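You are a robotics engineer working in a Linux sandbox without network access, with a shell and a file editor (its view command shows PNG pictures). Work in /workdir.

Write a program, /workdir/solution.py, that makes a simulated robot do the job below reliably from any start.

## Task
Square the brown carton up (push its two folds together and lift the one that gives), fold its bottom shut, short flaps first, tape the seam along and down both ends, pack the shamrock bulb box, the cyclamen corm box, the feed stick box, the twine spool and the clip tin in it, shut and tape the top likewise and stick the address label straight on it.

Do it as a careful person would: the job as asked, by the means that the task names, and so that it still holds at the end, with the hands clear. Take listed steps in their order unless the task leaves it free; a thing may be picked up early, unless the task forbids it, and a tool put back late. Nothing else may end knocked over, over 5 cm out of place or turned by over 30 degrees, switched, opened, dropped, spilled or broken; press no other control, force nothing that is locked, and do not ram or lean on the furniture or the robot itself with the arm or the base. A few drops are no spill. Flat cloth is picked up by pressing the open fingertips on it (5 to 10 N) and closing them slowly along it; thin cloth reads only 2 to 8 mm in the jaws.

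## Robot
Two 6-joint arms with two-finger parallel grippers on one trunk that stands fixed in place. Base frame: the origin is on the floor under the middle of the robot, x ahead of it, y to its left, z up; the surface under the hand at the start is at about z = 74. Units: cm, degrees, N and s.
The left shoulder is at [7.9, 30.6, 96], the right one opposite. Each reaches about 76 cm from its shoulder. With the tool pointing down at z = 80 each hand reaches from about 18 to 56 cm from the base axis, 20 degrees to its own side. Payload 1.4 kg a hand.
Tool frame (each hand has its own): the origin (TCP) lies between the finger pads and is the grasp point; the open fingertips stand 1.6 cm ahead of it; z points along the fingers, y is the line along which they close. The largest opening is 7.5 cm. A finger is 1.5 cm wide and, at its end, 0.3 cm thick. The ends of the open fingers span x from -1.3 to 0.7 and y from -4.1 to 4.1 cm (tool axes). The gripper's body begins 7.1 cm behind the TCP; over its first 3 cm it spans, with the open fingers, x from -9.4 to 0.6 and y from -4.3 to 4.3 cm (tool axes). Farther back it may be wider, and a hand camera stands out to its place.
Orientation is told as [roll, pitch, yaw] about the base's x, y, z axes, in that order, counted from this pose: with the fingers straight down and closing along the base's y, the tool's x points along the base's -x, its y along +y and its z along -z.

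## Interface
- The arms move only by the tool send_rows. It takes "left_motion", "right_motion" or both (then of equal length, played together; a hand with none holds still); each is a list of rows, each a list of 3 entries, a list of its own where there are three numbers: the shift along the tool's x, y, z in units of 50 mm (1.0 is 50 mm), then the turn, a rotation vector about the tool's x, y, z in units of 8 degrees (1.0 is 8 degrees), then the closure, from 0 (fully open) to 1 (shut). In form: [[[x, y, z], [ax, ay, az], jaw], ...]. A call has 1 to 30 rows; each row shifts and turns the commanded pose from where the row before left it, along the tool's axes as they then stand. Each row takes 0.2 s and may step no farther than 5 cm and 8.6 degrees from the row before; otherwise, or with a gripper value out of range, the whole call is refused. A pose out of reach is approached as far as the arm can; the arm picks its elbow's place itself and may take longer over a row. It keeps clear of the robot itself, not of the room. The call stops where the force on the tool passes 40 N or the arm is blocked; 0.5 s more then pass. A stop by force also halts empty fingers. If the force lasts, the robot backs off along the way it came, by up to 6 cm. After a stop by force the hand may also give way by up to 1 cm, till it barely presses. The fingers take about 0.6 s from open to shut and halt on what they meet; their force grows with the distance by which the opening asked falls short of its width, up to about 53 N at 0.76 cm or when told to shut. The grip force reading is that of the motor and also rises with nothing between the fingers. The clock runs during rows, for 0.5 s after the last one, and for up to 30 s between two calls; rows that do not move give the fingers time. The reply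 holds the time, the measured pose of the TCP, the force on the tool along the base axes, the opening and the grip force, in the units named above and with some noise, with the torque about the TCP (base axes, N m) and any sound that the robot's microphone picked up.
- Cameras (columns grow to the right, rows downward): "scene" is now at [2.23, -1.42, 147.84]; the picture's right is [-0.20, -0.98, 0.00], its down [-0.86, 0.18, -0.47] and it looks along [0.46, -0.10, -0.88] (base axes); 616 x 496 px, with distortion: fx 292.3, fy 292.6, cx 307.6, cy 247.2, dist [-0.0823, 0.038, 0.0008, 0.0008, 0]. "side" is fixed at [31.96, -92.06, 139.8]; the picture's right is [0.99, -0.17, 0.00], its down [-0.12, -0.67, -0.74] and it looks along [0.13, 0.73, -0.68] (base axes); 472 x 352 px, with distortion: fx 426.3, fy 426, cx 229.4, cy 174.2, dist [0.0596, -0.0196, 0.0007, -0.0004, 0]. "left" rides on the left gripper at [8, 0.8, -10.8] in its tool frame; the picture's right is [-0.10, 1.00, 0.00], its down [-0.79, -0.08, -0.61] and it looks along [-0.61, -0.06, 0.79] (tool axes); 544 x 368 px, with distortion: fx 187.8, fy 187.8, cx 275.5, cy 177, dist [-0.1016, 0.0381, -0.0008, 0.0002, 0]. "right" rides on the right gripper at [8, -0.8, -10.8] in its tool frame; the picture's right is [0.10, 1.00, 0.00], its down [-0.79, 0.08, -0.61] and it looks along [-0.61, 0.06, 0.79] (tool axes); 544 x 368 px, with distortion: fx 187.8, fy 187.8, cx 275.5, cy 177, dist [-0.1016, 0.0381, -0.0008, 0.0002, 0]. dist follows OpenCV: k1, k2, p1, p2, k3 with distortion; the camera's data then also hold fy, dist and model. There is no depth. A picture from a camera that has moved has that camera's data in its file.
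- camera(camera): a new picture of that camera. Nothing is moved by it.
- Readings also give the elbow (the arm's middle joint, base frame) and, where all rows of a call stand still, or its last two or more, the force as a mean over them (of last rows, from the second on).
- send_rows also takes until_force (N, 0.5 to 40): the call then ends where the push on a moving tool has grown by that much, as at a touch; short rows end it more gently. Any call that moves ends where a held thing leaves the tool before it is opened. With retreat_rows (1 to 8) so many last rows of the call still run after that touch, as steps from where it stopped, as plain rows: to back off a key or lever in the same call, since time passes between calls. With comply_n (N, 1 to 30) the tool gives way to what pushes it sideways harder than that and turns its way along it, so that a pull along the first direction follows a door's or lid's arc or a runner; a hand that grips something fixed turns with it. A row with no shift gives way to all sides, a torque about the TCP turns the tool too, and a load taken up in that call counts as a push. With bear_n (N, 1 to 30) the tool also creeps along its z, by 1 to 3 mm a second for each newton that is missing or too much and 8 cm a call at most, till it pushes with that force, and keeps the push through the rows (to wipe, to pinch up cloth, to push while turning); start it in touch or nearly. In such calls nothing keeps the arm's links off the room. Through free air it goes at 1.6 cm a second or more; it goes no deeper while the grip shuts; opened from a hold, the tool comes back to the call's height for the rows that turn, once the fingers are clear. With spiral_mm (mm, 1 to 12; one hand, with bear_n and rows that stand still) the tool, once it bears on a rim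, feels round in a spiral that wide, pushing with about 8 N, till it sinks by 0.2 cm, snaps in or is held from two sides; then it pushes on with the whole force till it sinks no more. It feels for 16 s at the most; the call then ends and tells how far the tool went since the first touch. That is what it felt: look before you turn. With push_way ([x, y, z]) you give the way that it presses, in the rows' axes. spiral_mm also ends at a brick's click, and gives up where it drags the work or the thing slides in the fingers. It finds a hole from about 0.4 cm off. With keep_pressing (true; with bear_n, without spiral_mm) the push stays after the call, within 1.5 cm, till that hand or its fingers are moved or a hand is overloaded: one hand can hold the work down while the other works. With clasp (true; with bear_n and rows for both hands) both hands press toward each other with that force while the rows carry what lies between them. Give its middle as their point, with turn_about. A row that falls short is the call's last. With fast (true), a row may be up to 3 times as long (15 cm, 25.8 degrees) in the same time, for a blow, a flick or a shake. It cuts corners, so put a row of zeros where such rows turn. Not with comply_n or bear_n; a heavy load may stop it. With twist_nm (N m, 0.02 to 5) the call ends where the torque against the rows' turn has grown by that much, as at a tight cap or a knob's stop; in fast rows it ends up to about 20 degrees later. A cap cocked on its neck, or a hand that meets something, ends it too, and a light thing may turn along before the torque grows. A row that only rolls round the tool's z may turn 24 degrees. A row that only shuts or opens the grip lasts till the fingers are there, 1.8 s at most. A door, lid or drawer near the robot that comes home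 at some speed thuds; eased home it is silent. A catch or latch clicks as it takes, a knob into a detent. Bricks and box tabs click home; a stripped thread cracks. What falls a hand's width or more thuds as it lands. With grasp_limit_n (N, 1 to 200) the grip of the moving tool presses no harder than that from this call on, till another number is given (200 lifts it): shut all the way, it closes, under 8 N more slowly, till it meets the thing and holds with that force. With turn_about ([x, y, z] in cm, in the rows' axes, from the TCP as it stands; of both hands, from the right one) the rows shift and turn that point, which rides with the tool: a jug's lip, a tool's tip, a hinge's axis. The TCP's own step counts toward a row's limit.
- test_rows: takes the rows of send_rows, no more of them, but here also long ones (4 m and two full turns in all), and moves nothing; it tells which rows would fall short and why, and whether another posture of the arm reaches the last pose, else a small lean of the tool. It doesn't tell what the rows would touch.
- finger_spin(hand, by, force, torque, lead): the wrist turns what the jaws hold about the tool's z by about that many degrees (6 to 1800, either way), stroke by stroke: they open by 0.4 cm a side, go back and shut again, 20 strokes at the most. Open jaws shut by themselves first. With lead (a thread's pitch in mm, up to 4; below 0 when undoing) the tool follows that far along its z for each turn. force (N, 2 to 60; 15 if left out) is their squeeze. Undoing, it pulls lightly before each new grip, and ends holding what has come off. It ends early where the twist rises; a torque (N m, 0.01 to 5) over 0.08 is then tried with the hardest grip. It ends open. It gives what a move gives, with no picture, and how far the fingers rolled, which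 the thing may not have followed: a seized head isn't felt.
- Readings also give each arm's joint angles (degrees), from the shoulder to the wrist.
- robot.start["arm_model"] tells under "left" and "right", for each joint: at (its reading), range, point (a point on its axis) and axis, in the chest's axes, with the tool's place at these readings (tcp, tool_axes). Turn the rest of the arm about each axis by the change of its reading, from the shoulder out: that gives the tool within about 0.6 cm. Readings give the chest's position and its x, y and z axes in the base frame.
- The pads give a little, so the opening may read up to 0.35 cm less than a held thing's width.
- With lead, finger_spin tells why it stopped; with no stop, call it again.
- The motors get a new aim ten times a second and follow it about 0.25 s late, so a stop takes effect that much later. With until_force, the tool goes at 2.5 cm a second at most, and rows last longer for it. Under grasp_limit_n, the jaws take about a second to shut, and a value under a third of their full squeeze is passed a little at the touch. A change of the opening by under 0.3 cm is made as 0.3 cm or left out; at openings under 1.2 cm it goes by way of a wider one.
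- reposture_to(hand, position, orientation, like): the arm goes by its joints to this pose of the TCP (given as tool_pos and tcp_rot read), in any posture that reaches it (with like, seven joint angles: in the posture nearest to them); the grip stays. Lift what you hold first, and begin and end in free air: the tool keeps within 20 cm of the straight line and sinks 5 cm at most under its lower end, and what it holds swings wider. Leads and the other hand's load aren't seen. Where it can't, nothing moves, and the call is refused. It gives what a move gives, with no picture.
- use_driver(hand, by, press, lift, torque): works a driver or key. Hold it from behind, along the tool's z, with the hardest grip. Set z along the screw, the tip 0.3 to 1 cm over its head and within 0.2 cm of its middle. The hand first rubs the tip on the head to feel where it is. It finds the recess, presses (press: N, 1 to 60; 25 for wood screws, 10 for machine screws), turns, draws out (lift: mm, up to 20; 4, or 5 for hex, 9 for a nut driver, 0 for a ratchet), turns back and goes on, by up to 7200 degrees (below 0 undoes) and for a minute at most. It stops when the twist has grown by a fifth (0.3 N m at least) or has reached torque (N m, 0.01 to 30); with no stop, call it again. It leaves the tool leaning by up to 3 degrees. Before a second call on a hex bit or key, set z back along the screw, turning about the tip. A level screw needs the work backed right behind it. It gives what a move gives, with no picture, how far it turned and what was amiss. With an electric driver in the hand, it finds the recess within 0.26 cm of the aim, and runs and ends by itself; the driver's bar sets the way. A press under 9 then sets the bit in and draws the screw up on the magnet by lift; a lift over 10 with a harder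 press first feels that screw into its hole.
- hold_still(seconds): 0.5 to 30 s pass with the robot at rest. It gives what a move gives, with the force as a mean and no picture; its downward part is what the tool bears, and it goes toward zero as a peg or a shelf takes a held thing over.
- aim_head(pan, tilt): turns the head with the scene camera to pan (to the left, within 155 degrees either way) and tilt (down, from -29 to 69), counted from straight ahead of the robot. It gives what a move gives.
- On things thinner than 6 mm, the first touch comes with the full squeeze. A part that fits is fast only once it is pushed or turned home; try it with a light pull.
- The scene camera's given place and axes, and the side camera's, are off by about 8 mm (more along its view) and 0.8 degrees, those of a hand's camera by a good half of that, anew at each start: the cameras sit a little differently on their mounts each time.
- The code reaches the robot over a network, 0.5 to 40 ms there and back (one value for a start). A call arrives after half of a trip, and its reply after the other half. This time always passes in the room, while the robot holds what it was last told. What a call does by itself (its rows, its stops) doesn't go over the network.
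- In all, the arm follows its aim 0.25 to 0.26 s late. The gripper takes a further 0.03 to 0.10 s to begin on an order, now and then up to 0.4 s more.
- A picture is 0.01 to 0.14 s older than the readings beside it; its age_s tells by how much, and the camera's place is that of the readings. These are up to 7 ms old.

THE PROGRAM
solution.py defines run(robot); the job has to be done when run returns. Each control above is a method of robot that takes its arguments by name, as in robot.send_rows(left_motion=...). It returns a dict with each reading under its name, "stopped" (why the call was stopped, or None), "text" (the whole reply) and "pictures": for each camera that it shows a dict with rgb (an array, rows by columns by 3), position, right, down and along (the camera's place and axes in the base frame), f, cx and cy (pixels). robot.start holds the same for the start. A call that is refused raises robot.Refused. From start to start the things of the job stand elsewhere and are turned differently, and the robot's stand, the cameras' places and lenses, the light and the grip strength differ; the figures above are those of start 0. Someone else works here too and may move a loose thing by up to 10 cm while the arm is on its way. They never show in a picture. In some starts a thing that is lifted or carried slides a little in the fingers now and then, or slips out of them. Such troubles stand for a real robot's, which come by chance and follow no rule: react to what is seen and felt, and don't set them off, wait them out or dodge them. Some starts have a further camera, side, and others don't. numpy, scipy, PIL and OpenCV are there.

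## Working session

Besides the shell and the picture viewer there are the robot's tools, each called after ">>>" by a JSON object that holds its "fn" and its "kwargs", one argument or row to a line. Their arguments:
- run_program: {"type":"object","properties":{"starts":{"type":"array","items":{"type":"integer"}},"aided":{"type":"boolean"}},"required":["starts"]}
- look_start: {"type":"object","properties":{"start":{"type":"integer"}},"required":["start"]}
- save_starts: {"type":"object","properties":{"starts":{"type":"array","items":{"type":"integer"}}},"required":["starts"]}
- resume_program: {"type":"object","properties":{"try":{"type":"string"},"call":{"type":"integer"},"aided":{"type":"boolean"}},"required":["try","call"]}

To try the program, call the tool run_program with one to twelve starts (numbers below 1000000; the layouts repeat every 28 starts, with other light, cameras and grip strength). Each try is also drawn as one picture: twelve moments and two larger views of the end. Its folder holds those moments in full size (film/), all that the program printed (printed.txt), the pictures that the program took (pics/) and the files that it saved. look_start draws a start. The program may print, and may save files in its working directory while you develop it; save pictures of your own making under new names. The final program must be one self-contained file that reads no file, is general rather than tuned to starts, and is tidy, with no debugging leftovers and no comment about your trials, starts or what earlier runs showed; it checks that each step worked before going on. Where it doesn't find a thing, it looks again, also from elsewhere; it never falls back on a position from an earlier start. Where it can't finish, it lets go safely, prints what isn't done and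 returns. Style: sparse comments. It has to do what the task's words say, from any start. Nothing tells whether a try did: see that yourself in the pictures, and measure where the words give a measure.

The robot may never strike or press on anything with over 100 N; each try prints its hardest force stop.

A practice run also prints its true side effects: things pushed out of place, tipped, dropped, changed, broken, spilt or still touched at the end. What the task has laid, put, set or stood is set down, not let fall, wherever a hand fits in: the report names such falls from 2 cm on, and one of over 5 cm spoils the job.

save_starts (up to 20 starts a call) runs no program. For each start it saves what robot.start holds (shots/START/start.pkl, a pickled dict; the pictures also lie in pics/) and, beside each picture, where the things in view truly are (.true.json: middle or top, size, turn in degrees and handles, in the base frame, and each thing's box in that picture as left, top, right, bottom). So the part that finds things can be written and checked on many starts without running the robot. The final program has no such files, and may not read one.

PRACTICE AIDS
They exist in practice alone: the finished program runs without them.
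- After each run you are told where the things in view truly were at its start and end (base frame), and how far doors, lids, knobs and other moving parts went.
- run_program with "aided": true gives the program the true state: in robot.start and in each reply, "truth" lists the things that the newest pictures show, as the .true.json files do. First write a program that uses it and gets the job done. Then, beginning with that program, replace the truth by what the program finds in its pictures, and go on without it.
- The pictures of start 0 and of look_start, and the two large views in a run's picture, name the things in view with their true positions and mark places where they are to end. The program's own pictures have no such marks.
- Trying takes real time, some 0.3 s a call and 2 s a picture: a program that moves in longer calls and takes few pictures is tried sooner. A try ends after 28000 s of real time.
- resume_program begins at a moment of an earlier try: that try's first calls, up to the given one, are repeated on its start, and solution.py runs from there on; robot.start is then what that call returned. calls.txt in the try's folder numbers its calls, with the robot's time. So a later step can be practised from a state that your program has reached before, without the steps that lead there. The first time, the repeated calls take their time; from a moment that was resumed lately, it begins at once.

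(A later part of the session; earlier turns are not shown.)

View /workdir/v/a.png

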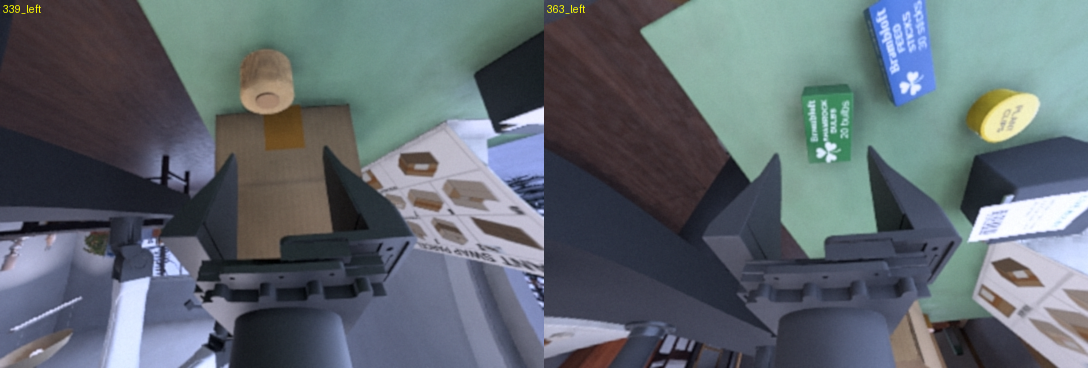

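```bash
cd /workdir; wc -l src/*.py; cat src/b_rig.py
```

```text
   144 src/a_kin.py
   242 src/b_rig.py
    46 src/c_shape.py
   149 src/d_plan.py
   118 src/e_things.py
   379 src/f_see.py
   163 src/g_eyes.py
   263 src/h_square.py
   134 src/i_fold.py
   204 src/j_tape.py
   213 src/k_pack.py
    87 src/l_label.py
   208 src/m_job.py
  2350 total


class Failed(Exception):
    pass


# Ranges of log(green / red), log(green / blue) and log brightness, counted from the table's colour.
COLOURS = {
    "table": ((-0.12, 0.11), (-0.15, 0.15), (-1.6, 0.45)),
    "green": ((0.12, 1.0), (-0.08, 0.7), (-2.0, 0.6)),
    "pink": ((-1.5, -0.38), (-1.2, -0.27), (-1.5, 1.0)),
    "blue": ((-0.14, 0.8), (-1.3, -0.32), (-2.0, 0.8)),
    "yellow": ((-0.4, -0.1), (0.25, 2.0), (-1.2, 0.9)),
    "tan": ((-0.58, -0.3), (0.0, 0.36), (-1.0, 0.7)),
    "white": ((-0.36, -0.12), (-0.34, -0.03), (0.15, 1.2)),
    "grey": ((-0.36, -0.05), (-0.5, -0.14), (-3.0, 1.2)),
    "card": ((-0.62, -0.24), (-0.08, 0.42), (-1.3, 0.6)),
    "tape": ((-1.2, -0.45), (0.42, 2.0), (-1.6, 0.5)),
    "red": ((-3.0, -0.85), (-0.6, 0.3), (-2.0, 0.5)),
    "warm": ((-3.0, -0.4), (-0.7, 2.0), (-2.0, 1.0)),
}


class Camera:
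    def __init__(self, data):
        self.rgb = np.ascontiguousarray(data["rgb"])
        self.pos = np.array(data["position"], float)
        axes = np.column_stack([data["right"], data["down"], data["along"]])
        self.R = Rotation.from_matrix(axes).as_matrix()
        self.K = np.array([[data["f"], 0, data["cx"]], [0, data.get("fy", data["f"]), data["cy"]], [0, 0, 1]])
        self.dist = np.array(data.get("dist", np.zeros(5)), float)
        self.smooth = cv2.GaussianBlur(self.rgb.astype(np.float32), (0, 0), 0.7) + 4
        red, green, blue = cv2.split(np.log(self.smooth))
        tone = np.dstack([green - red, green - blue, (red + green + blue) / 3])
        table = tone[(np.abs(tone[..., 0] - 0.23) < 0.13) & (np.abs(tone[..., 1] - 0.22) < 0.12) & (tone[..., 2] > 4)]
        self.tone = tone - (np.median(table, 0) if len(table) > 3000 else (0.23, 0.21, 4.9))

    def mask(self, *colours):
        return np.any([self.printed() if name == "print" else cv2.inRange(self.tone, *zip(*COLOURS[name])) for name in colours], 0)

    def printed(self):
        """Fine white print on green, which blurs to the table's colour."""
        light, table = self.tone[..., 2], self.mask("table")
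        grain = cv2.GaussianBlur(np.abs(light - cv2.medianBlur(light, 5)), (0, 0), 1.5)
        return table & (light > -0.25) & (grain > 0.012 + 1.5 * np.median(grain[table]))

    def project(self, points):
        c = (np.asarray(points, float) - self.pos) @ self.R
        depth = np.maximum(c[..., 2], 1e-3)
        x, y = np.clip(c[..., 0] / depth, -4, 4), np.clip(c[..., 1] / depth, -4, 4)
        k1, k2, p1, p2, k3 = self.dist
        r2 = x * x + y * y
        k = np.polyval([k3, k2, k1, 1], np.minimum(r2, 4))
        u = x * k + 2 * p1 * x * y + p2 * (r2 + 2 * x * x)
        v = y * k + p1 * (r2 + 2 * y * y) + 2 * p2 * x * y
        return np.stack([u * self.K[0, 0] + self.K[0, 2], v * self.K[1, 1] + self.K[1, 2]], -1)

    def rays(self, pixels):
        px = np.asarray(pixels, float)
        stop = (cv2.TERM_CRITERIA_COUNT, 20, 0)
        xy = cv2.undistortPointsIter(px.reshape(-1, 1, 2), self.K, self.dist, None, None, stop).reshape(px.shape)
        return np.concatenate([xy, np.ones(px.shape[:-1] + (1,))], -1) @ self.R.T

    def on_plane(self, pixels, point, normal=Z):
        if np.ndim(point) == 0:
            point = Z * point
        d = self.rays(pixels)
        return self.pos + d * (((point - self.pos) @ normal) / (d @ normal))[..., None]

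    def cast(self, points, z):
        """Where the points appear on a level plane."""
        d = points - self.pos
        return self.pos + d * ((z - self.pos[2]) / np.minimum(d[..., 2:], -0.5))


GIVE = np.degrees(1 / vec(80, 80, 80, 10, 10, 10))
SCATTER = np.diag(vec(0.22, 0.22, 0.22, 0.38, 0.38, 0.38) ** 2)
NO_PUSH = (np.zeros(3), np.zeros(3))


class Arm:
    """One arm's errors (joint zeros, base shift, camera mount) and the load that bends it."""

    def __init__(self, hand):
        self.hand = hand
        self.errors = np.zeros(15)
        self.weight = NO_PUSH

    def true_pose(self, p, R, errors=None):
        errors = self.errors if errors is None else errors
        _, _, p, R = chain(self.hand, solve_arm(self.hand, p, R)[0] + errors[:6])
        return p + errors[6:9], R

    def joints(self, p, R):
        return solve_arm(self.hand, p - self.errors[6:9], R)[0]

    def command(self, p, R, push):
        """The pose to ask for so that the tool comes to p, R, pushing with (force, point in the tool)."""
        q = self.joints(p, R)
        torque = np.zeros(6)
        for force, point in (self.weight, (-push[0], push[1])):
            torque += joint_torques(self.hand, q, p - self.errors[6:9] + R @ point, force)
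        return chain(self.hand, q - self.errors[:6] - GIVE * torque)[2:]

    def reach(self, p, R, push=NO_PUSH):
        """How many degrees the nearest joint stays from its limit."""
        plain = margin(self.hand, p - self.errors[6:9], R)
        return plain if plain < -5 else min(plain + 6, margin(self.hand, *self.command(p, R, push)))


class Rig:
    """Turns way points in true coordinates into rows."""

    def __init__(self, robot):
        self.robot = robot
        self.last = robot.start
        self.arms = {h: Arm(h) for h in HANDS}
        self.head_error = np.zeros(6)
        self.heard = ""
        self.cmd = {h: self.reading(h) for h in HANDS}
        self.doubts = {h: (self.cmd[h][0], 0 * SCATTER) for h in HANDS}
        self.goal = {}
        for h in HANDS:
            self.sync(h, 0.0)

    def sync(self, hand, jaw=None):
        self.goal[hand] = [*self.pose(hand), self.goal[hand][2] if jaw is None else jaw, NO_PUSH]

    def settle(self, hand):
        """Near its limits the robot changes its aim, at times without saying so. A Kalman filter follows that from rests in free air."""
        if self.arms[hand].weight[0].any():
            return
        (p0, R0), (p, R), (at, doubt) = self.cmd[hand], self.reading(hand), self.doubts[hand]
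        lever = np.eye(6)
        lever[:3, 3:] = np.radians(np.cross(np.eye(3), p - at)).T
        doubt, miss = lever @ doubt @ lever.T + 0.025 * SCATTER, np.r_[p - p0, rotvec(R @ R0.T)]
        if miss @ np.linalg.solve(doubt + SCATTER, miss) > 22:
            doubt = doubt + 25 * SCATTER
        gain = doubt @ np.linalg.inv(doubt + SCATTER)
        self.cmd[hand] = p0 + gain[:3] @ miss, from_rotvec(gain[3:] @ miss) @ R0
        self.doubts[hand] = p, doubt - gain @ doubt

    def reading(self, hand):
        return np.array(self.last[hand + "_tool_pos"], float), rpy(*self.last[hand + "_tcp_rot"])

    def pose(self, hand):
        return self.arms[hand].true_pose(*self.reading(hand))

    def opening(self, hand):
        return self.last[hand + "_opening"]

    def force(self, hand):
        return np.array(self.last.get(hand + "_mean force", self.last[hand + "_ft_force"]), float)

    def look(self, name):
        cam = Camera(self.robot.camera(camera=name)["pictures"][name])
        cam.name, cam.given = name, (cam.pos, cam.R)
        if name in HANDS:
            cam.reading, cam.opening = self.reading(name), self.opening(name)
        return self.place(cam)

    def place(self, cam, errors=None):
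        pos, R = cam.given
        if cam.name in HANDS:
            errors = self.arms[cam.name].errors if errors is None else errors
            p0, R0 = cam.reading
            p1, R1 = self.arms[cam.name].true_pose(p0, R0, errors)
            cam.pos = p1 + R1 @ (R0.T @ (pos - p0) + errors[12:])
            cam.R = R1 @ from_rotvec(errors[9:12]) @ R0.T @ R
        elif cam.name == "scene":
            errors = self.head_error if errors is None else errors
            cam.pos, cam.R = pos + R @ errors[3:], R @ from_rotvec(errors[:3])
        return cam

    def wait(self, seconds):
        self.last = self.robot.hold_still(seconds=seconds)

    def head(self, pan, tilt):
        self.last = self.robot.aim_head(pan=float(pan), tilt=float(tilt))

    def follow(self, paths, step=3.0, spin=7.0, **options):
        """paths: for each hand a list of (position, axes, jaw, push); None keeps the value before."""
        now = {h: self.goal[h] for h in paths}
        tracks = {h: [] for h in paths}
        for i in range(max(map(len, paths.values()))):
            goal, count = {}, 1
            for h, path in paths.items():
                given = (tuple(path[i]) if i < len(path) else ()) + (None,) * 4
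                goal[h] = [now[h][k] if given[k] is None else given[k] for k in range(4)]
                far = max(np.linalg.norm(goal[h][0] - now[h][0]), np.linalg.norm(goal[h][0] - now[h][0] + 0.4 * (goal[h][3][0] - now[h][3][0]))) / step
                round_ = np.linalg.norm(rotvec(now[h][1].T @ goal[h][1])) / spin
                count = max(count, int(np.ceil(max(far, round_) - 1e-6)))
            for h in paths:
                (p0, R0, _, f0), (p1, R1, jaw, f1) = now[h], goal[h]
                twist = rotvec(R0.T @ R1)
                for s in np.arange(1, count + 1) / count:
                    push = (f0[0] + (f1[0] - f0[0]) * s, f1[1] if f1[0].any() else f0[1])
                    tracks[h].append([p0 + (p1 - p0) * s, R0 @ from_rotvec(twist * s), jaw, push])
                now[h] = goal[h]
        return self.play(tracks, options)

    def play(self, tracks, options):
        """Gives False where the arms were stopped, or fell well short of a pose."""
        rows, stations = {h: [] for h in tracks}, []
        at = {h: self.cmd[h] for h in tracks}
        length = len(next(iter(tracks.values())))
        for i in range(length):
            to = {h: reachable(h, *self.arms[h].command(t[i][0], t[i][1], t[i][3]), t[i][3][1]) for h, t in tracks.items()}
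            shift, twist = {h: to[h][0] - at[h][0] for h in tracks}, {h: rotvec(at[h][1].T @ to[h][1]) for h in tracks}
            count = int(max(max(np.linalg.norm(shift[h]) / 4.9, np.linalg.norm(twist[h]) / 8.4) for h in tracks)) + 1
            for _ in range(count):
                for h, (p, R) in at.items():
                    rows[h].append([(R.T @ shift[h] / count / 5).tolist(), (twist[h] / count / 8).tolist(), float(tracks[h][i][2])])
                at = {h: (p + shift[h] / count, R @ from_rotvec(twist[h] / count)) for h, (p, R) in at.items()}
                stations.append((i, at))
            at = to
        chunk = int(np.ceil(len(stations) / np.ceil(len(stations) / 30)))
        for i in range(0, len(stations), chunk):
            self.last = self.robot.send_rows(**{h + "_motion": r[i:i + chunk] for h, r in rows.items()}, **options)
            self.heard += self.last.get("heard", "")
            if self.last["stopped"] or "out of reach" in self.last["text"]:
                short = re.search(r"row (\d+): [^;]*; short by ([\d.]+) cm and ([\d.]+) degrees", self.last["text"])
                row, far, askew = map(float, short.groups()) if short and not self.last["stopped"] else (1, np.inf, np.inf)
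                done, asked = stations[i + int(row) - 1]
                for h in HANDS if self.last["stopped"] else tracks:
                    p, R = self.reading(h)
                    pressing = h in asked and np.linalg.norm(asked[h][0] - p) > far + 0.7
                    self.cmd[h], self.doubts[h] = asked[h] if pressing else (p, R), (p, 10 * SCATTER)
                for h in tracks:
                    self.sync(h, rows[h][i:i + chunk][-1][2])
                if far > 2.5 or askew > 10:
                    return False
                return self.play({h: t[done + 1:] for h, t in tracks.items()}, options) if done + 1 < length else self.arrive(tracks)
        self.cmd.update(at)
        return self.arrive(tracks)

    def arrive(self, tracks):
        self.goal.update({h: track[-1] for h, track in tracks.items()})
        return True

    def move(self, hand, p=None, R=None, jaw=None, push=None, **options):
        return self.follow({hand: [(p, R, jaw, push)]}, **options)
```

```bash
cd /workdir; cat src/d_plan.py src/m_job.py
```

```text
TIP, FRONT = vec(0, 0, 1.6), vec(0.7, 0, 1.6)
PLATFORM = Box((0, 0, 76), np.eye(3), (32, 100, 20))
MAST = Box((0, 0, 115), np.eye(3), (8, 8, 70))
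LOWEST = vec(-115, -80, 27, -80, -79, -109)
HIGHEST = vec(115, 108, 166, 80, 79, 109)


class Room:
    """What the arms have to keep clear of, and free paths among it."""

    def __init__(self, rig):
        self.rig = rig
        self.boxes = {}
        self.held = {h: np.zeros((0, 3)) for h in HANDS}
        self.rng = np.random.default_rng(0)

    def forget(self, name):
        self.boxes = {key: box for key, box in self.boxes.items() if not key.startswith(name)}

    def checker(self, hand, opening, skip=(), extra=(), other=None):
        """A function that gives, for true joint angles, the arm's points and their gaps."""
        name = HANDS[hand == "left"]
        own = np.vstack([*hand_points(opening), self.held[hand]])
        boxes = [b for key, b in self.boxes.items() if not key.startswith(tuple(skip))] + [PLATFORM, MAST, *extra]
        axes = np.hstack([b.axes for b in boxes])
        middles = np.hstack([b.middle @ b.axes for b in boxes])
        halves = np.hstack([b.half for b in boxes])
        balls, radii = shoulder(hand) - np.outer([2, 8], Z), vec(5, 5)
        for p, R, jaw, *_ in [self.rig.goal[name]] if other is None else other:
            arm, thick = arm_balls(name, self.rig.arms[name].joints(p, R))
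            rest = np.vstack([np.vstack(hand_points(7.5 * (1 - jaw)))[::3], self.held[name]]) @ R.T + p
            balls, radii = np.vstack([balls, arm, rest]), np.r_[radii, thick + 3, np.full(len(rest), 1.5)]
        shift = self.rig.arms[hand].errors[6:9]

        def gaps(q):
            p, R = chain(hand, q)[2:]
            arm, thick = arm_balls(hand, q)
            points = np.vstack([arm[5:], own @ R.T + p]) + shift
            thick = np.r_[thick[5:], np.zeros(len(own))]
            d = (np.abs(points @ axes - middles) - halves).reshape(len(points), -1, 3)
            d = np.sqrt((np.maximum(d, 0) ** 2).sum(-1)) + np.minimum(d.max(-1), 0)
            return points, np.minimum(d.min(1), (cdist(points, balls) - radii).min(1)) - thick
        return gaps

    def gap(self, hand, p, R, opening=7.5, **more):
        return self.checker(hand, opening, **more)(self.rig.arms[hand].joints(p, R))[1].min()

    def ease(self, hand, tip, R, point=TIP, opening=0.0, stiff=(1, 1, 1), near=None, wanted=2.0, play=90, slack=7, dip=90, **more):
        """Turns the hand about its working point, as little as reach and clearance ask. Gives p, R and a cost."""
        gaps, arm = self.checker(hand, opening, **more), self.rig.arms[hand]
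        ends = point + np.outer([-0.5, 0.5], Y) * opening

        def faults(v):
            axes = R @ from_rotvec(v)
            p = tip - axes @ point
            q, spare = solve_arm(hand, p - arm.errors[6:9], axes)[:2]
            points, d = gaps(q)
            away = cdist(points, ends @ axes.T + p).min(1)
            short = np.maximum(np.minimum(wanted, 0.3 * (away - 2.5)) - d, 0) * (away > 1.5)
            asked = q - arm.errors[:6]
            limits = np.maximum(np.r_[LOWEST + slack - asked, asked - HIGHEST + slack, 8 - spare, -57 * (axes[2, 2] + sin(dip))], 0)
            smooth = 0 * v if near is None else rotvec(near.T @ axes) * 0.06
            return np.r_[v * stiff * 0.05, max(np.hypot(*v[:2]) - play, 0) * 0.5, smooth, limits * 0.5, 2.5 * short.max(), 0.5 * np.linalg.norm(short)]

        first = np.zeros(3) if near is None else rotvec(R.T @ near) * (np.array(stiff) < 5)
        fit = least_squares(lambda u: faults(u - 1000), first + 1000, diff_step=3e-4, x_scale=10, max_nfev=15, ftol=3e-3)
        R = R @ from_rotvec(fit.x - 1000)
        return tip - R @ point, R, fit.cost

    def stroke(self, hand, tips, choices, scenes=None, others=None, after=None, **more):
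        """Poses along a working point's path, from the best of several nominal orientations (one, or one a step)."""
        best = (np.inf,)
        for rank, choice in enumerate(choices):
            poses, parts, near = [], [], after
            for i, tip in enumerate(tips):
                here = dict(more, **({"extra": scenes[i]} if scenes else {}), **({"other": [others[i]]} if others else {}))
                p, near, part = self.ease(hand, tip, choice if np.ndim(choice) == 2 else choice[i], near=near, **here)
                poses.append((p, near))
                parts.append(part)
                cost = (sum(parts) / len(tips) + max(parts)) / 2
                if cost + 0.1 * rank > best[0]:
                    break
            else:
                best = (cost + 0.1 * rank, cost, poses)
        self.cost = best[1]
        return best[2]

    def path(self, hand, q0, q1, gap, wanted):
        """Joint angles along a way that keeps the wanted gap, or as much of it as the two ends allow."""
        zero = self.rig.arms[hand].errors[:6]
        low, high = np.minimum(LOWEST + zero, np.minimum(q0, q1)), np.maximum(HIGHEST + zero, np.maximum(q0, q1))
        weight = vec(1, 1, 0.8, 0.45, 0.35, 0.3)
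        ends = [(q, min(wanted, gap(q)) - 0.25) for q in (q0, q1)]

        def length(a, b):
            return np.linalg.norm((a - b) * weight, axis=-1)

        def free(a, b):
            count = int(length(a, b) / 1.5) + 2
            for i in self.rng.permutation(count):
                q = a + (b - a) * i / (count - 1)
                if gap(q) < min([wanted] + [g + 0.06 * wanted * length(q, e) for e, g in ends]):
                    return False
            return True

        route = [q0, q1] if free(q0, q1) else None
        trees = [[[q0]], [[q1]]]
        for attempt in range(1200):
            if route:
                break
            tree, other = trees[attempt % 2], trees[1 - attempt % 2]
            target = np.clip(q0 + (q1 - q0) * self.rng.random(6) + self.rng.normal(size=6) * (8 + attempt / 15) / weight, low, high)
            near = min(tree, key=lambda branch: length(branch[-1], target))
            target = near[-1] + (target - near[-1]) * min(1, self.rng.uniform(4, 30) / (length(near[-1], target) + 1e-9))
            if free(near[-1], target):
                tree.append(near + [target])
                near = min(other, key=lambda branch: length(branch[-1], target))
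                if free(target, near[-1]):
                    route = (tree[-1] + near[::-1])[::1 - 2 * (attempt % 2)]
        if not route and wanted > 0.7:
            return self.path(hand, q0, q1, gap, wanted / 2)
        if not route:
            raise Failed(f"no free way for the {hand} arm")
        for _ in range(40 if len(route) > 2 else 0):
            if len(route) > 2:
                i, j = np.sort(self.rng.choice(len(route) - 1, 2, replace=False))
                a, b = (route[k] + (route[k + 1] - route[k]) * self.rng.random() for k in (i, j))
                if free(a, b):
                    route = route[:i + 1] + [a, b] + route[j + 1:]
        along = np.r_[0, np.cumsum([max(length(a, b), np.abs(a - b).max() * 0.5) + 1e-9 for a, b in zip(route, route[1:])])]
        stations = np.linspace(0, along[-1], int(along[-1] / 3) + 2)[1:]
        return np.column_stack([np.interp(stations, along, column) for column in np.array(route).T])

    def travel(self, hand, p, R, jaw=None, wanted=3.0, **more):
        rig, arm = self.rig, self.rig.arms[hand]
        jaw = rig.goal[hand][2] if jaw is None else jaw
        near, R = reachable(hand, p - arm.errors[6:9], R)
        if np.linalg.norm(near + arm.errors[6:9] - p) > 2:
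            raise Failed(f"the {hand} arm does not reach {np.round(p)}")
        p = near + arm.errors[6:9]
        gaps = self.checker(hand, max(rig.opening(hand), 7.5 * (1 - jaw)), **more)
        route = self.path(hand, arm.joints(*rig.goal[hand][:2]), arm.joints(p, R), lambda q: gaps(q)[1].min(), wanted)
        poses = [chain(hand, q)[2:] for q in route]
        arrived = rig.follow({hand: [(at + arm.errors[6:9], axes, jaw, NO_PUSH) for at, axes in poses]}, step=4.8, spin=8.3)
        if arrived:
            rig.settle(hand)
        return arrived


PACK_WAY = -80


def zone(spot, way, s, t, length, width):
    axes = turn(Z, way)
    return Box(vec(*spot[:2], TABLE) + axes @ vec(s, t, 0), axes, (length, width, 60))


def tape_way(spot):
    """The gun has to pass the left arm, so the seam points nearly at that shoulder."""
    return bearing(vec(*spot, 0) - shoulder("left")) + np.interp(spot[1], (-32, -24), (1, 4))


def fold_way(spot):
    """The right fingers still stand square enough to the end wall to hold the limp tube."""
    return np.interp(spot[1], (-28, -24, -19), (-93, -85, PACK_WAY))


def roll_way(spot):
    """Both hands can stand square to the end walls."""
    return -92 + 0.9 * min(spot[1] + 19, 0)


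def work_zones(spot):
    return [zone(spot, way, 0, 0, 24.7, 18) for way in (fold_way(spot), tape_way(spot))]


def roll_zones(spot):
    return [zone(spot, roll_way(spot), 0, 0, 24.7, 27.6)]


def packing_zones(spot):
    return [zone(spot, PACK_WAY, 0, 0, 24.7, 18), zone(spot + vec(2, 0), roll_way(spot), 0, 0, 24.7, 18)]


class Job(Labeller):
    def __init__(self, robot):
        super().__init__(robot)
        self.zones, self.unfound = [], {}

    def prepare(self):
        self.survey()
        boxes, front = self.room.boxes, self.table[0]
        points = np.vstack([edge_points(boxes[key].corners()[[0, 2, 6, 4]], True) for key in ("feeder", "feeder label")])

        def beside_feeder(x, zones):
            return next(vec(x, y) for y in np.arange(-17, -90, -1) if min(z.distance(points).min() for z in zones((x, y))) > 3.5)

        self.roll_spot = beside_feeder(max(44, front + 17), roll_zones)
        self.spot = beside_feeder(max(43.5, front + 10), work_zones)
        if self.spot[1] < -24:
            self.spot = beside_feeder(max(41, front + 10), work_zones)
        self.pack_spot = beside_feeder(max(41, front + 8), lambda spot: packing_zones(spot) + [zone(spot, -90, -18, 0, 13, 8)])
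        self.zones = roll_zones(self.roll_spot) + work_zones(self.spot) + packing_zones(self.pack_spot)
        self.parking = self.parking_place(self.zones + [boxes["poster"]])

    def open_up(self):
        for attempt in range(8):
            if self.carton.shear > 72:
                return
            flat = self.opening_place(7 + 3 * attempt)
            foot, way = flat.wall(0)[0], bearing(flat.axes[:, 0])
            swept = swept_zones([pose[:2] for pose in self.bracing(flat, skip=("item",))[0]], 0)
            self.clear(self.zones + swept + [zone(foot, way, 8.5, 0, 40, 26)])
            if flat is self.carton:
                self.square()
            else:
                self.slide(flat)
        raise Failed("the carton does not open")

    def landing_cost(self, roll, spot):
        _, poses, opening, cost = self.clasp_plan(spot, roll_way(spot), roll, 2)
        return cost + 0.2 * np.linalg.norm(spot - self.pack_spot) + 4 * len(self.in_the_way(swept_zones(poses["left"], opening), 0.8))

    def stand(self, stance):
        """Rolls the carton a quarter turn at a time, well away from the table's edge."""
        for _ in range(5):
            if self.carton.stance == stance:
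                return
            self.bring(self.roll_spot, roll_way(self.roll_spot), 3)
            roll = max((90, -90), key=lambda a: self.carton.rolled(a).axes[:, 2] @ (Z * stance + X * 0.5))
            spot = self.roll_spot
            if self.carton.rolled(roll).stance == UPRIGHT:
                spots = [self.pack_spot + (dx, dy) for dy in (0, -5, -10) for dx in (2, 5) if self.pack_spot[1] + dy > -33]
                spot = min(spots, key=partial(self.landing_cost, roll))
            self.carry(spot, roll_way(spot), roll, 2)
        raise Failed("the carton was not turned")

    def set_up(self, stance, within=2.0):
        self.stand(stance)
        self.bring(*((self.pack_spot, PACK_WAY) if stance == UPRIGHT else (self.spot, fold_way(self.spot))), within)

    def fold_flaps(self, stance, peak):
        for fold in (partial(self.fold_short, peak), self.fold_near):
            self.set_up(stance, 3.5)
            fold()

    def tape_seam(self, stance):
        if stance not in self.taped:
            self.stand(stance)
            self.move_gun(self.parking)
            self.bring(self.spot, tape_way(self.spot), 1.5)
            (self.hold_down if stance in self.tacked else self.hold_shut)()
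            if not any(self.take_gun(WORK_GRIP) for _ in range(2)):
                raise Failed("the tape gun was not at its place")
            self.tape()
            self.lay_gun(self.parking)
        self.see_carton()

    def return_gun(self):
        nearer = vec(*unit(shoulder("right")[:2] - self.home[:2]) * 1.8, 0)
        self.move_gun(self.home, *(self.home + nearer + Z * angle for angle in (0, -17, 17)))
        self.rest("right")

    def steps(self):
        def closing(end, stance, peak):
            return [(f"folding the {end} flaps", partial(self.fold_flaps, stance, peak)),
                    (f"shutting and taping the {end}", partial(self.tape_seam, stance))]

        return [("finding the things", self.prepare), ("squaring the carton", self.open_up),
                ("standing the carton up", partial(self.set_up, BOTTOM_UP)), *closing("bottom", BOTTOM_UP, 130),
                ("turning the carton over", partial(self.set_up, UPRIGHT)), ("packing", self.pack), *closing("top", UPRIGHT, 126),
                ("putting the tape gun back", self.return_gun), ("sticking the label on", self.label)]

    def let_go(self):
        """Stops all pressing, sets down what is held and takes the hands away."""
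        rig = self.rig
        for hand in HANDS:
            if self.slipped(hand):
                self.unfound[self.loads[hand][0]] = rig.pose(hand)[0]
                self.unload(hand)
            rig.sync(hand)
        rig.follow({hand: [()] for hand in HANDS})
        for hand in set(HANDS) - set(self.loads):
            p, R, jaw, _ = rig.goal[hand]
            if jaw == 1 and rig.opening(hand) > 0.12:
                rig.move(hand, jaw=jaw_for(rig.opening(hand) + 1.5))
                rig.move(hand, p - R[:, 2] * 4.5, step=1)
            elif p[2] < TABLE + 16:
                rig.move(hand, p + Z * 2.5 - R[:, 2] * 1.5, step=1)
        if self.carton:
            carton = self.carton
            if carton.stance and carton.stance not in self.tacked:
                self.carton = carton.folded(dict(enumerate(np.minimum(carton.flaps[carton.upper], (45, 80, 45, 80)))))
            with suppress(Failed):
                self.find_carton()
        for _, _, put_back in list(self.loads.values()):
            if put_back:
                put_back()
        self.rest(*sorted(HANDS, key=lambda hand: -rig.goal[hand][0][2]))

    def find_carton(self):
        """In whatever way it may have come to lie."""
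        carton = self.carton
        if carton.limp and carton.stance == LYING:
            self.see_tube(carton, (carton.shear, 2, 25, 55, 88))
        else:
            sprung = [carton.folded({i: 0 for i in flaps}) for flaps in ((0,), (2,), range(4)) if carton.stance and carton.stance not in self.tacked]
            self.see_carton(*(carton.rolled(angle) for angle in (0, 90, -90)), *sprung, reach=8)

    def recover(self):
        self.let_go()
        if not self.zones:
            return
        self.rest(*HANDS, poses=ASIDE)
        self.find_carton()
        cam = self.rig.look("scene")
        self.see_gun(cam, self.gun, 15)
        for name, item in list(self.items.items()):
            if name not in self.packed and name not in self.unfound:
                self.see_item(name, cam, item.middle, 12)
        for name, place in list(self.unfound.items()):
            self.find_fallen(name, place, cam)
            del self.unfound[name]

    def find_fallen(self, name, place, cam):
        if name == "tape gun":
            self.seek(name, self.see_gun, vec(*place[:2], 0), 30, cam)
        elif name in ITEMS:
            self.tumbled.add(name)
            inside = np.abs((place - self.carton.middle) @ self.carton.axes[:, :2]) < (LONG / 2 + 2, WIDE / 2 + 2)
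            if self.carton.stance == UPRIGHT and inside.all() and not self.see_item(name, cam, place, 30):
                self.packed[name] = slots_for(self.items[name], [slot for slot in SLOTS if slot not in self.packed.values()])[0]
            else:
                self.seek(name, partial(self.see_item, name), place, 30, cam)

    def attempt(self, name, step):
        for tries in range(5):
            try:
                if tries:
                    self.recover()
                step()
                return True
            except (Failed, self.rig.robot.Refused) as trouble:
                print(f"Trouble in {name}: {trouble}.")
        with suppress(Failed, self.rig.robot.Refused):
            self.let_go()
        return False


def run(robot):
    job = Job(robot)
    steps = job.steps()
    while steps and job.attempt(*steps[0]):
        steps.pop(0)
    print("Not done: " + "; ".join(name for name, _ in steps) + "." if steps else "The parcel is packed, taped and labelled.")
```

```bash
cd /workdir; cat src/g_eyes.py src/i_fold.py
```

```text
ASIDE = {"left": (vec(20, 54, 102), rpy(0, -15, 55)), "right": (vec(17, -58, 101), rpy(0, -15, -65))}
REST = {"left": (vec(26, 46, 102), rpy(0, -20, 25)), "right": (vec(24, -52, 103), rpy(0, -20, -40))}
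SWEEP = {"left": [(-10, 40, 60, 65, 35, -80), (20, 20, 130, -45, -70, -75), (30, 35, 90, 75, -50, -65),
                  (30, 20, 90, 75, -45, 80), (-5, 30, 90, 65, 40, 65), (-15, 30, 110, -35, 65, 65)],
         "right": [(-25, 20, 95, 75, 40, -85), (30, 0, 125, 55, -65, -105), (30, 35, 90, 75, -50, -65),
                   (25, 0, 130, 65, -65, 40), (15, -25, 120, 45, 40, 65), (-25, 5, 125, 65, 45, 100)]}


def gun_boxes(place):
    middle, axes = lying_gun(place)
    parts = {"roll": ((3.9, 1), 0, (10.5, 6.2, 5.8)), "roll across": ((3.9, 1), 90, (10.5, 6.2, 5.8)),
             "nose": ((10.5, -3.4), -20, (10, 5, 5.8)), "handle": ((-8.4, -1.65), 0, (14, 3, 3.4))}
    return {"gun " + key: Box(middle + axes @ vec(*at, 0), turn(Z, place[2] + yaw), size) for key, (at, yaw, size) in parts.items()}


class Eyes:
    """What is known of the things, and the looks that keep it true."""

    def __init__(self, robot):
        self.rig = Rig(robot)
        self.room = Room(self.rig)
        self.carton = self.gun = self.home = self.grip = self.feeder = self.table = self.sought = None
        self.items, self.packed, self.loads = {}, {}, {}
        self.tumbled, self.tacked, self.taped = set(), set(), set()

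    def take_up(self, hand, name, points, put_back):
        """Notes what the hand holds, its outline in the tool's frame, and how to be rid of it."""
        self.loads[hand], self.room.held[hand] = (name, self.rig.opening(hand), put_back), points

    def unload(self, hand):
        self.loads.pop(hand, None)
        self.rig.arms[hand].weight = NO_PUSH
        self.room.held[hand] = np.zeros((0, 3))

    def slipped(self, hand):
        stop = self.rig.last["stopped"] or ""
        return hand in self.loads and (self.rig.opening(hand) < self.loads[hand][1] - 1.5 or f"({hand} hand): the held thing left" in stop)

    def check(self, arrived):
        for hand in filter(self.slipped, HANDS):
            raise Failed(f"the {self.loads[hand][0]} has slipped from the {hand} hand")
        if not arrived:
            raise Failed(f"a move was cut short: {self.rig.last['stopped'] or 'out of reach'}")

    def must(self, paths, **options):
        self.check(self.rig.follow(paths, **options))

    def go(self, hand, p, R, jaw=None, wanted=2.5, **more):
        self.check(self.room.travel(hand, p, R, jaw, wanted, extra=self.carton.panels() if self.carton else (), **more))

    def rest(self, *hands, poses=REST):
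        for hand in hands:
            if np.linalg.norm(self.rig.goal[hand][0] - poses[hand][0]) > 2:
                self.go(hand, *poses[hand], wanted=3)

    def survey(self):
        """Finds all things, and the arms' errors from many views of the table and the flat carton."""
        rig, room = self.rig, self.room
        room.boxes = {"low": Box((70, 0, 70), np.eye(3), (106, 200, 28)), "far": Box((80, -20, 90), np.eye(3), (46, 120, 26))}
        rig.head(-15, 52)
        for _ in range(3):
            self.rest(*HANDS, poses=ASIDE)
            cams = [rig.look("scene")]
            flat = find_flat(cams[0])
            if flat is None:
                rig.head(-15 + room.rng.uniform(-15, 15), 56)
                continue
            self.table, flat = calibrate(rig, cams, find_table(cams[0]), flat, (8, 4, 3))
            middle = vec(*flat[:2], 0) + heading(flat[2]) * 8.5
            for hand in HANDS:
                for q in SWEEP[hand]:
                    self.go(hand, *chain(hand, q + np.eye(6)[0] * bearing(middle - shoulder(hand)))[2:], wanted=3)
                    rig.wait(0.5)
                    cams.append(rig.look(hand))
                self.rest(hand, poses=ASIDE)
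            cams.append(rig.look("scene"))
            after, _, seen = refine(cams[-1:], flat_carton, flat, ("card",), (2, 2, 5))
            if seen > 0.5 and (np.abs(after - flat) < (0.4, 0.4, 1)).all():
                break
        else:
            raise Failed("the flat carton was not found lying still")
        self.table, flat = calibrate(rig, cams, self.table, flat, (30, 20, 10, 5, 3))
        self.carton = lying_carton(flat, heading(flat[2]), 2)
        poster = poster_box(find_poster(cams[-1], self.table))
        room.boxes = {"table": table_box(*self.table, 8), "poster": Box(poster.middle + poster.axes[:, 0], poster.axes, poster.half * 2 + (3, 2, 2))}
        front, left = self.table
        self.seek("label", self.see_feeder, vec(front + 30, left - 30, 0), 25, cams[-1])
        self.seek("tape gun", self.see_gun, vec(front + 25, left - 95, 0), 25, cams[-1])
        for name in ITEMS:
            self.seek(name, partial(self.see_item, name), vec(front + 30, left - 25, 0), 36, cams[-1])

    def seek(self, name, see, near, reach, cam=None):
        """Looks from the head, then with the arms out of the view, then through a hand's camera."""
        rig = self.rig
        if see(cam or rig.look("scene"), near, reach):
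            return
        self.rest(*HANDS, poses=ASIDE)
        if see(rig.look("scene"), near, max(reach, 25)):
            return
        hand = HANDS[int(near[1] < -15)]
        for swing in (0, 25, -25):
            way = bearing(near - shoulder(hand)) + swing
            self.go(hand, shoulder(hand) + heading(way) * 34 + Z * 9, rpy(0, -35, way))
            if see(rig.look(hand), near, max(reach, 25)):
                return
        raise Failed(f"the {name} was not found")

    def look_again(self, hand, name, see, near):
        """From where the hand hovers; a thing that was just found from elsewhere is not sought a second time."""
        just, self.sought = self.sought == name, None
        if not see(self.rig.look(hand), near, 12) and not just:
            self.seek(name, see, near, 12)
            self.sought = name

    def hidden(self, cam, *but):
        """The pixels that show something other than the open table: known large things and the arms."""
        solids = [b.corners() for key, b in self.room.boxes.items() if not key.startswith(("table", "item", "feeder label", *but))]
        mask = covered(cam, solids + [b.corners() for b in self.carton.panels()], 2)
        mask |= ~covered(cam, [Box(vec(*self.table, TABLE) + (35, -60, 2.5), np.eye(3), (74, 124, 5)).corners()])
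        return mask | arms_in_view(self.rig, cam)

    def see_feeder(self, cam, near, reach):
        place = find_feeder(cam, near, reach, self.hidden(cam, "feeder"))
        if place is not None:
            self.feeder = place
            self.room.boxes.update(feeder_boxes(place, 7.5))
        return place is not None

    def see_gun(self, cam, near, reach):
        place = find_gun(cam, near, reach, self.hidden(cam, "gun"))
        if place is not None:
            self.gun = place
            self.room.boxes.update(gun_boxes(place))
        return place is not None

    def see_item(self, name, cam, near, reach):
        item = find_item(cam, name, near, reach, self.hidden(cam), name in self.tumbled)
        if item:
            self.note(item)
        return item is not None

    def note(self, item):
        self.items[item.name] = item
        self.room.boxes["item " + item.name] = item.box()

    def see_carton(self, *guesses, reach=4.0):
        """Measures the carton where it is expected or, failing that, farther round."""
        guesses = guesses or [self.carton]
        self.carton = guesses[0]
        for attempt, (far, turns) in enumerate(((reach, 14), (13, 35), (20, 60))):
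            cam = self.rig.look("scene")
            shears = [c.but(shear=c.shear + more) for c in guesses for more in (0, -25, 20)[:3 if attempt and c.limp and c.shear > 70 else 1]]
            fits = [track(cam, c, far, turns, 12 * (c.limp and c.shear > 5)) for c in shears]
            carton, seen, wrong = max(fits, key=lambda fit: fit[1] - 3 * fit[2] - mislit(cam, fit[0]))
            if seen > (0.18 if moved(guesses[0], carton) < 2 else 0.3) and wrong < 0.12:
                self.carton = carton
                return carton
        raise Failed("the carton does not stand as it should")

    def see_tube(self, near, angles):
        return self.see_carton(*(lying_carton(near.wall(0)[0], near.axes[:, 0], a) for a in angles), reach=6)


HEEL = vec(-5, 0, -1.85)
SOFT_GRIP, FULL_GRIP, PIN = 12, 200, 17


class Folder(Squarer):
    def flap_stroke(self, hand, i, angles, choices, offset=0.0, radius=6.7, force=(3, 0), **more):
        carton = self.carton
        flaps = [carton.flap(carton.upper, i, a) for a in angles]
        tips = [hinge + way * r + out * 0.4 + offset for (hinge, _, way, out), r in zip(flaps, np.broadcast_to(radius, len(flaps)))]
        poses = self.room.stroke(hand, tips, choices, [carton.folded({i: a}).panels() for a in angles], **more)
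        return pressed(poses, 1, [force[1] * way - force[0] * out for _, _, way, out in flaps])

    def approach(self, hand, pose, offset, wanted=2.5):
        self.go(hand, pose[0] + offset, pose[1], pose[2], wanted)

    def bend(self, paths, **options):
        self.must(paths, **options)
        if any(np.linalg.norm(self.rig.pose(hand)[0] - self.rig.goal[hand][0]) > 2.3 for hand in paths):
            raise Failed("a flap does not give")

    def fold_short(self, peak):
        carton, angles = self.carton, np.linspace(0, peak, 10)
        paths = {}
        for hand, i in zip(HANDS, (3, 1)):
            out = carton.wall(i)[2]
            ways = [out * cos(a) - carton.frame()[1] * sin(a) for a in (0, 25, 45)]
            choices = [[aim(-way * sin(lean) - Z * cos(lean), way) for lean in np.interp(angles, (0, 135), (55, 12))] for way in ways]
            paths[hand] = self.flap_stroke(hand, i, angles, choices, other=())
            self.approach(hand, paths[hand][0], out * 3)
        self.bend(paths, step=0.8)
        self.must({h: [p[:3] + (NO_PUSH,) for p in path[:1:-1]] for h, path in paths.items()}, step=1.2)
        if moved(carton, self.see_carton(carton.folded({1: peak * 0.55, 3: peak * 0.55}))) > 5:
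            raise Failed("the carton slid away under the short flaps")

    def pinch_poses(self, carton, i, angles, **more):
        """The left hand on the left edge of a long flap, rolling with it."""
        ex = carton.frame()[0]
        flaps = [carton.flap(carton.upper, i, a) for a in angles]
        tips = [hinge + way * 7 - ex * 10.8 for hinge, _, way, _ in flaps]
        choices = [[aim(ex * cos(dip) - way * sin(dip), -way) for _, _, way, _ in flaps] for dip in (10, 25, 0)]
        scenes = [carton.panels(without=[(carton.upper, i)])] * len(angles)
        poses = self.room.stroke("left", tips, choices, scenes, point=np.zeros(3), opening=0.4, stiff=(40, 4, 40), **more)
        return pressed(poses, 1, -Z * 2)

    def take_flap(self, i, pose):
        """A flap that is missed is taken to be bent farther."""
        p, R = pose[:2]
        self.approach("left", (p, R, 0.3), -R[:, 2] * 6, 2)
        if moved(self.carton, self.see_carton()) > 1:
            raise Failed("the carton has moved")
        self.must({"left": [(p,)]}, step=1)
        self.must({"left": [(p, R, 1)]}, grasp_limit_n=FULL_GRIP)
        if not 0.12 < self.rig.opening("left") < 0.6:
            self.carton = self.carton.folded({i: (self.carton.flaps[self.carton.upper, i] + 22) % 66})
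            raise Failed("the long flap was not gripped")

    def leave_flap(self, pose, jaw):
        p, R = pose[:2]
        out = self.room.ease("left", p - R[:, 2] * 4.5, R, 0 * Z, stiff=(1, 1, 5), wanted=3, play=14, other=())[:2]
        self.must({"left": [(p, R, jaw, NO_PUSH)]})
        self.must({"left": [(p - R[:, 2] * 1.5, out[1]), out]}, step=1, spin=4)

    def fold_near(self):
        """The right hand's fingers bar the short flaps until the near long one lies over them."""
        carton = self.carton
        ex, ey, top = carton.frame()
        near = carton.sides()[0]
        flat = carton.folded({1: 90, 3: 90})
        R = aim(-ex * sin(37) - Z * cos(37), Z)
        bar = (top + ey * 2.2 - Z * 0.8 - R @ HEEL, R, 1, (-Z * 4, HEEL))
        above = self.room.ease("right", top + ey * 2.5 + Z * 10 + ex * 4, R, HEEL, other=(), extra=flat.panels())[:2] + (1, NO_PUSH)
        path = self.pinch_poses(flat, near, np.maximum((0, 14, 28, 42, 55, 66, 76), carton.flaps[carton.upper, near]), other=())
        self.take_flap(near, path[0])
        self.approach("right", above, 0, 2)
        self.must({"right": [(bar[0] + Z * 4, R), bar]}, step=0.8)
        self.bend({"left": path[:4]}, step=0.7, spin=4)
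        self.must({"right": [(bar[0] + Z, R, 1, NO_PUSH), (bar[0] + Z * 4,), above, (above[0] + ex * 8 - ey * 4,)]}, step=1.2)
        self.must({"left": path[4:] + [pose[:3] + (NO_PUSH,) for pose in path[:2:-1]]}, step=0.8, spin=4)
        self.leave_flap(path[3], 0.6)
        self.see_carton(flat.folded({near: 33}))

    def holding(self):
        """The open left hand's way over the near flap, until it has a fingertip on each."""
        ex, ey, _ = self.carton.frame()
        choices = [aim(ex * sin(a) - Z * cos(a), -Z) for a in (40, 25)] + [aim(ex * sin(45) - Z * cos(45), Z)]
        path = self.flap_stroke("left", self.carton.sides()[0], (12, 30, 50, 65, 80, 92), choices, ey * 4.1 - ex * 8.7, np.linspace(6.8, 4, 6), (5, 2),
                                opening=7.5, stiff=(20, 0.5, 20), other=())
        return [(p, R, 0, push) for p, R, _, push in path]

    def hold_shut(self):
        """The left hand bends the far flap down and the right one pins it; then the open left hand takes the near one along and holds both."""
        rig, carton = self.rig, self.carton
        ex = carton.frame()[0]
        far = carton.sides()[1]
        path = self.pinch_poses(carton, far, np.linspace(carton.flaps[carton.upper, far], 77, 6), other=())
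        right = self.flap_stroke("right", far, (77, 92), spun(-ex * 0.8 - Z, -cross(Z, ex)), ex * 5, 6.2, stiff=(0.6, 0.6, 0.4), other=self.holding()[:3])
        self.take_flap(far, path[0])
        self.bend({"left": path}, step=0.7, spin=4)
        self.carton = carton.folded({far: 77})
        self.approach("right", right[0], Z * 4, 2)
        self.must({"right": [right[0][:3], (None, None, 1, (-Z * 5, TIP))]}, step=0.6)
        self.leave_flap(path[-1], 0.83)
        self.must({"right": [right[1][:3], (None, None, 1, (-Z * PIN - cross(Z, ex), TIP))]}, step=0.6)
        if moved(carton, self.see_carton(carton.folded({far: 90}))) > 3:
            raise Failed("the carton slid away under the far flap")
        carton = self.carton
        ex, ey, _ = carton.frame()
        left = self.holding()
        self.approach("left", left[0], Z * 1.5 - ex * 5, 1.5)
        self.must({"left": [left[0][:3]] + left[1:] + [(None, None, 0, (ex + ey * 1.5 - Z * 12, TIP)), ()]}, step=0.6)
        p = right[-1][0]
        self.must({"right": [(p, None, 1, NO_PUSH), (p + Z * 7 + ex * 4,)]}, step=1.2)
        self.bear_down(left[-1])
        self.see_carton(carton.folded({0: 90, 1: 90, 2: 90, 3: 90}))
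        if moved(carton, self.carton) > 2 or abs(rig.pose("left")[0][2] - rig.goal["left"][0][2]) > 1.2:
            raise Failed("the flaps are not held shut")

    def hold_down(self):
        """Pins flaps that some tape already keeps shut."""
        pose = self.holding()[-1]
        self.approach("left", pose, Z * 4, 1.5)
        self.must({"left": [pose[:3]]}, step=0.6)
        self.bear_down(pose)
        self.see_carton()

    def bear_down(self, pose):
        """Only steep fingers get a hold on the card. They push toward the carton's middle, or it would tip."""
        ex = self.carton.frame()[0]
        p, R = self.rig.pose("left")
        tip = vec(*(p + R @ TIP)[:2], (pose[0] + pose[1] @ TIP)[2])
        steep = aim(ex * sin(28) - Z * cos(28), pose[1][:, 0])
        self.must({"left": [(tip - steep @ TIP, steep, 0, (ex * 3.5 - Z * PIN, TIP))]}, step=0.6, spin=3)
```

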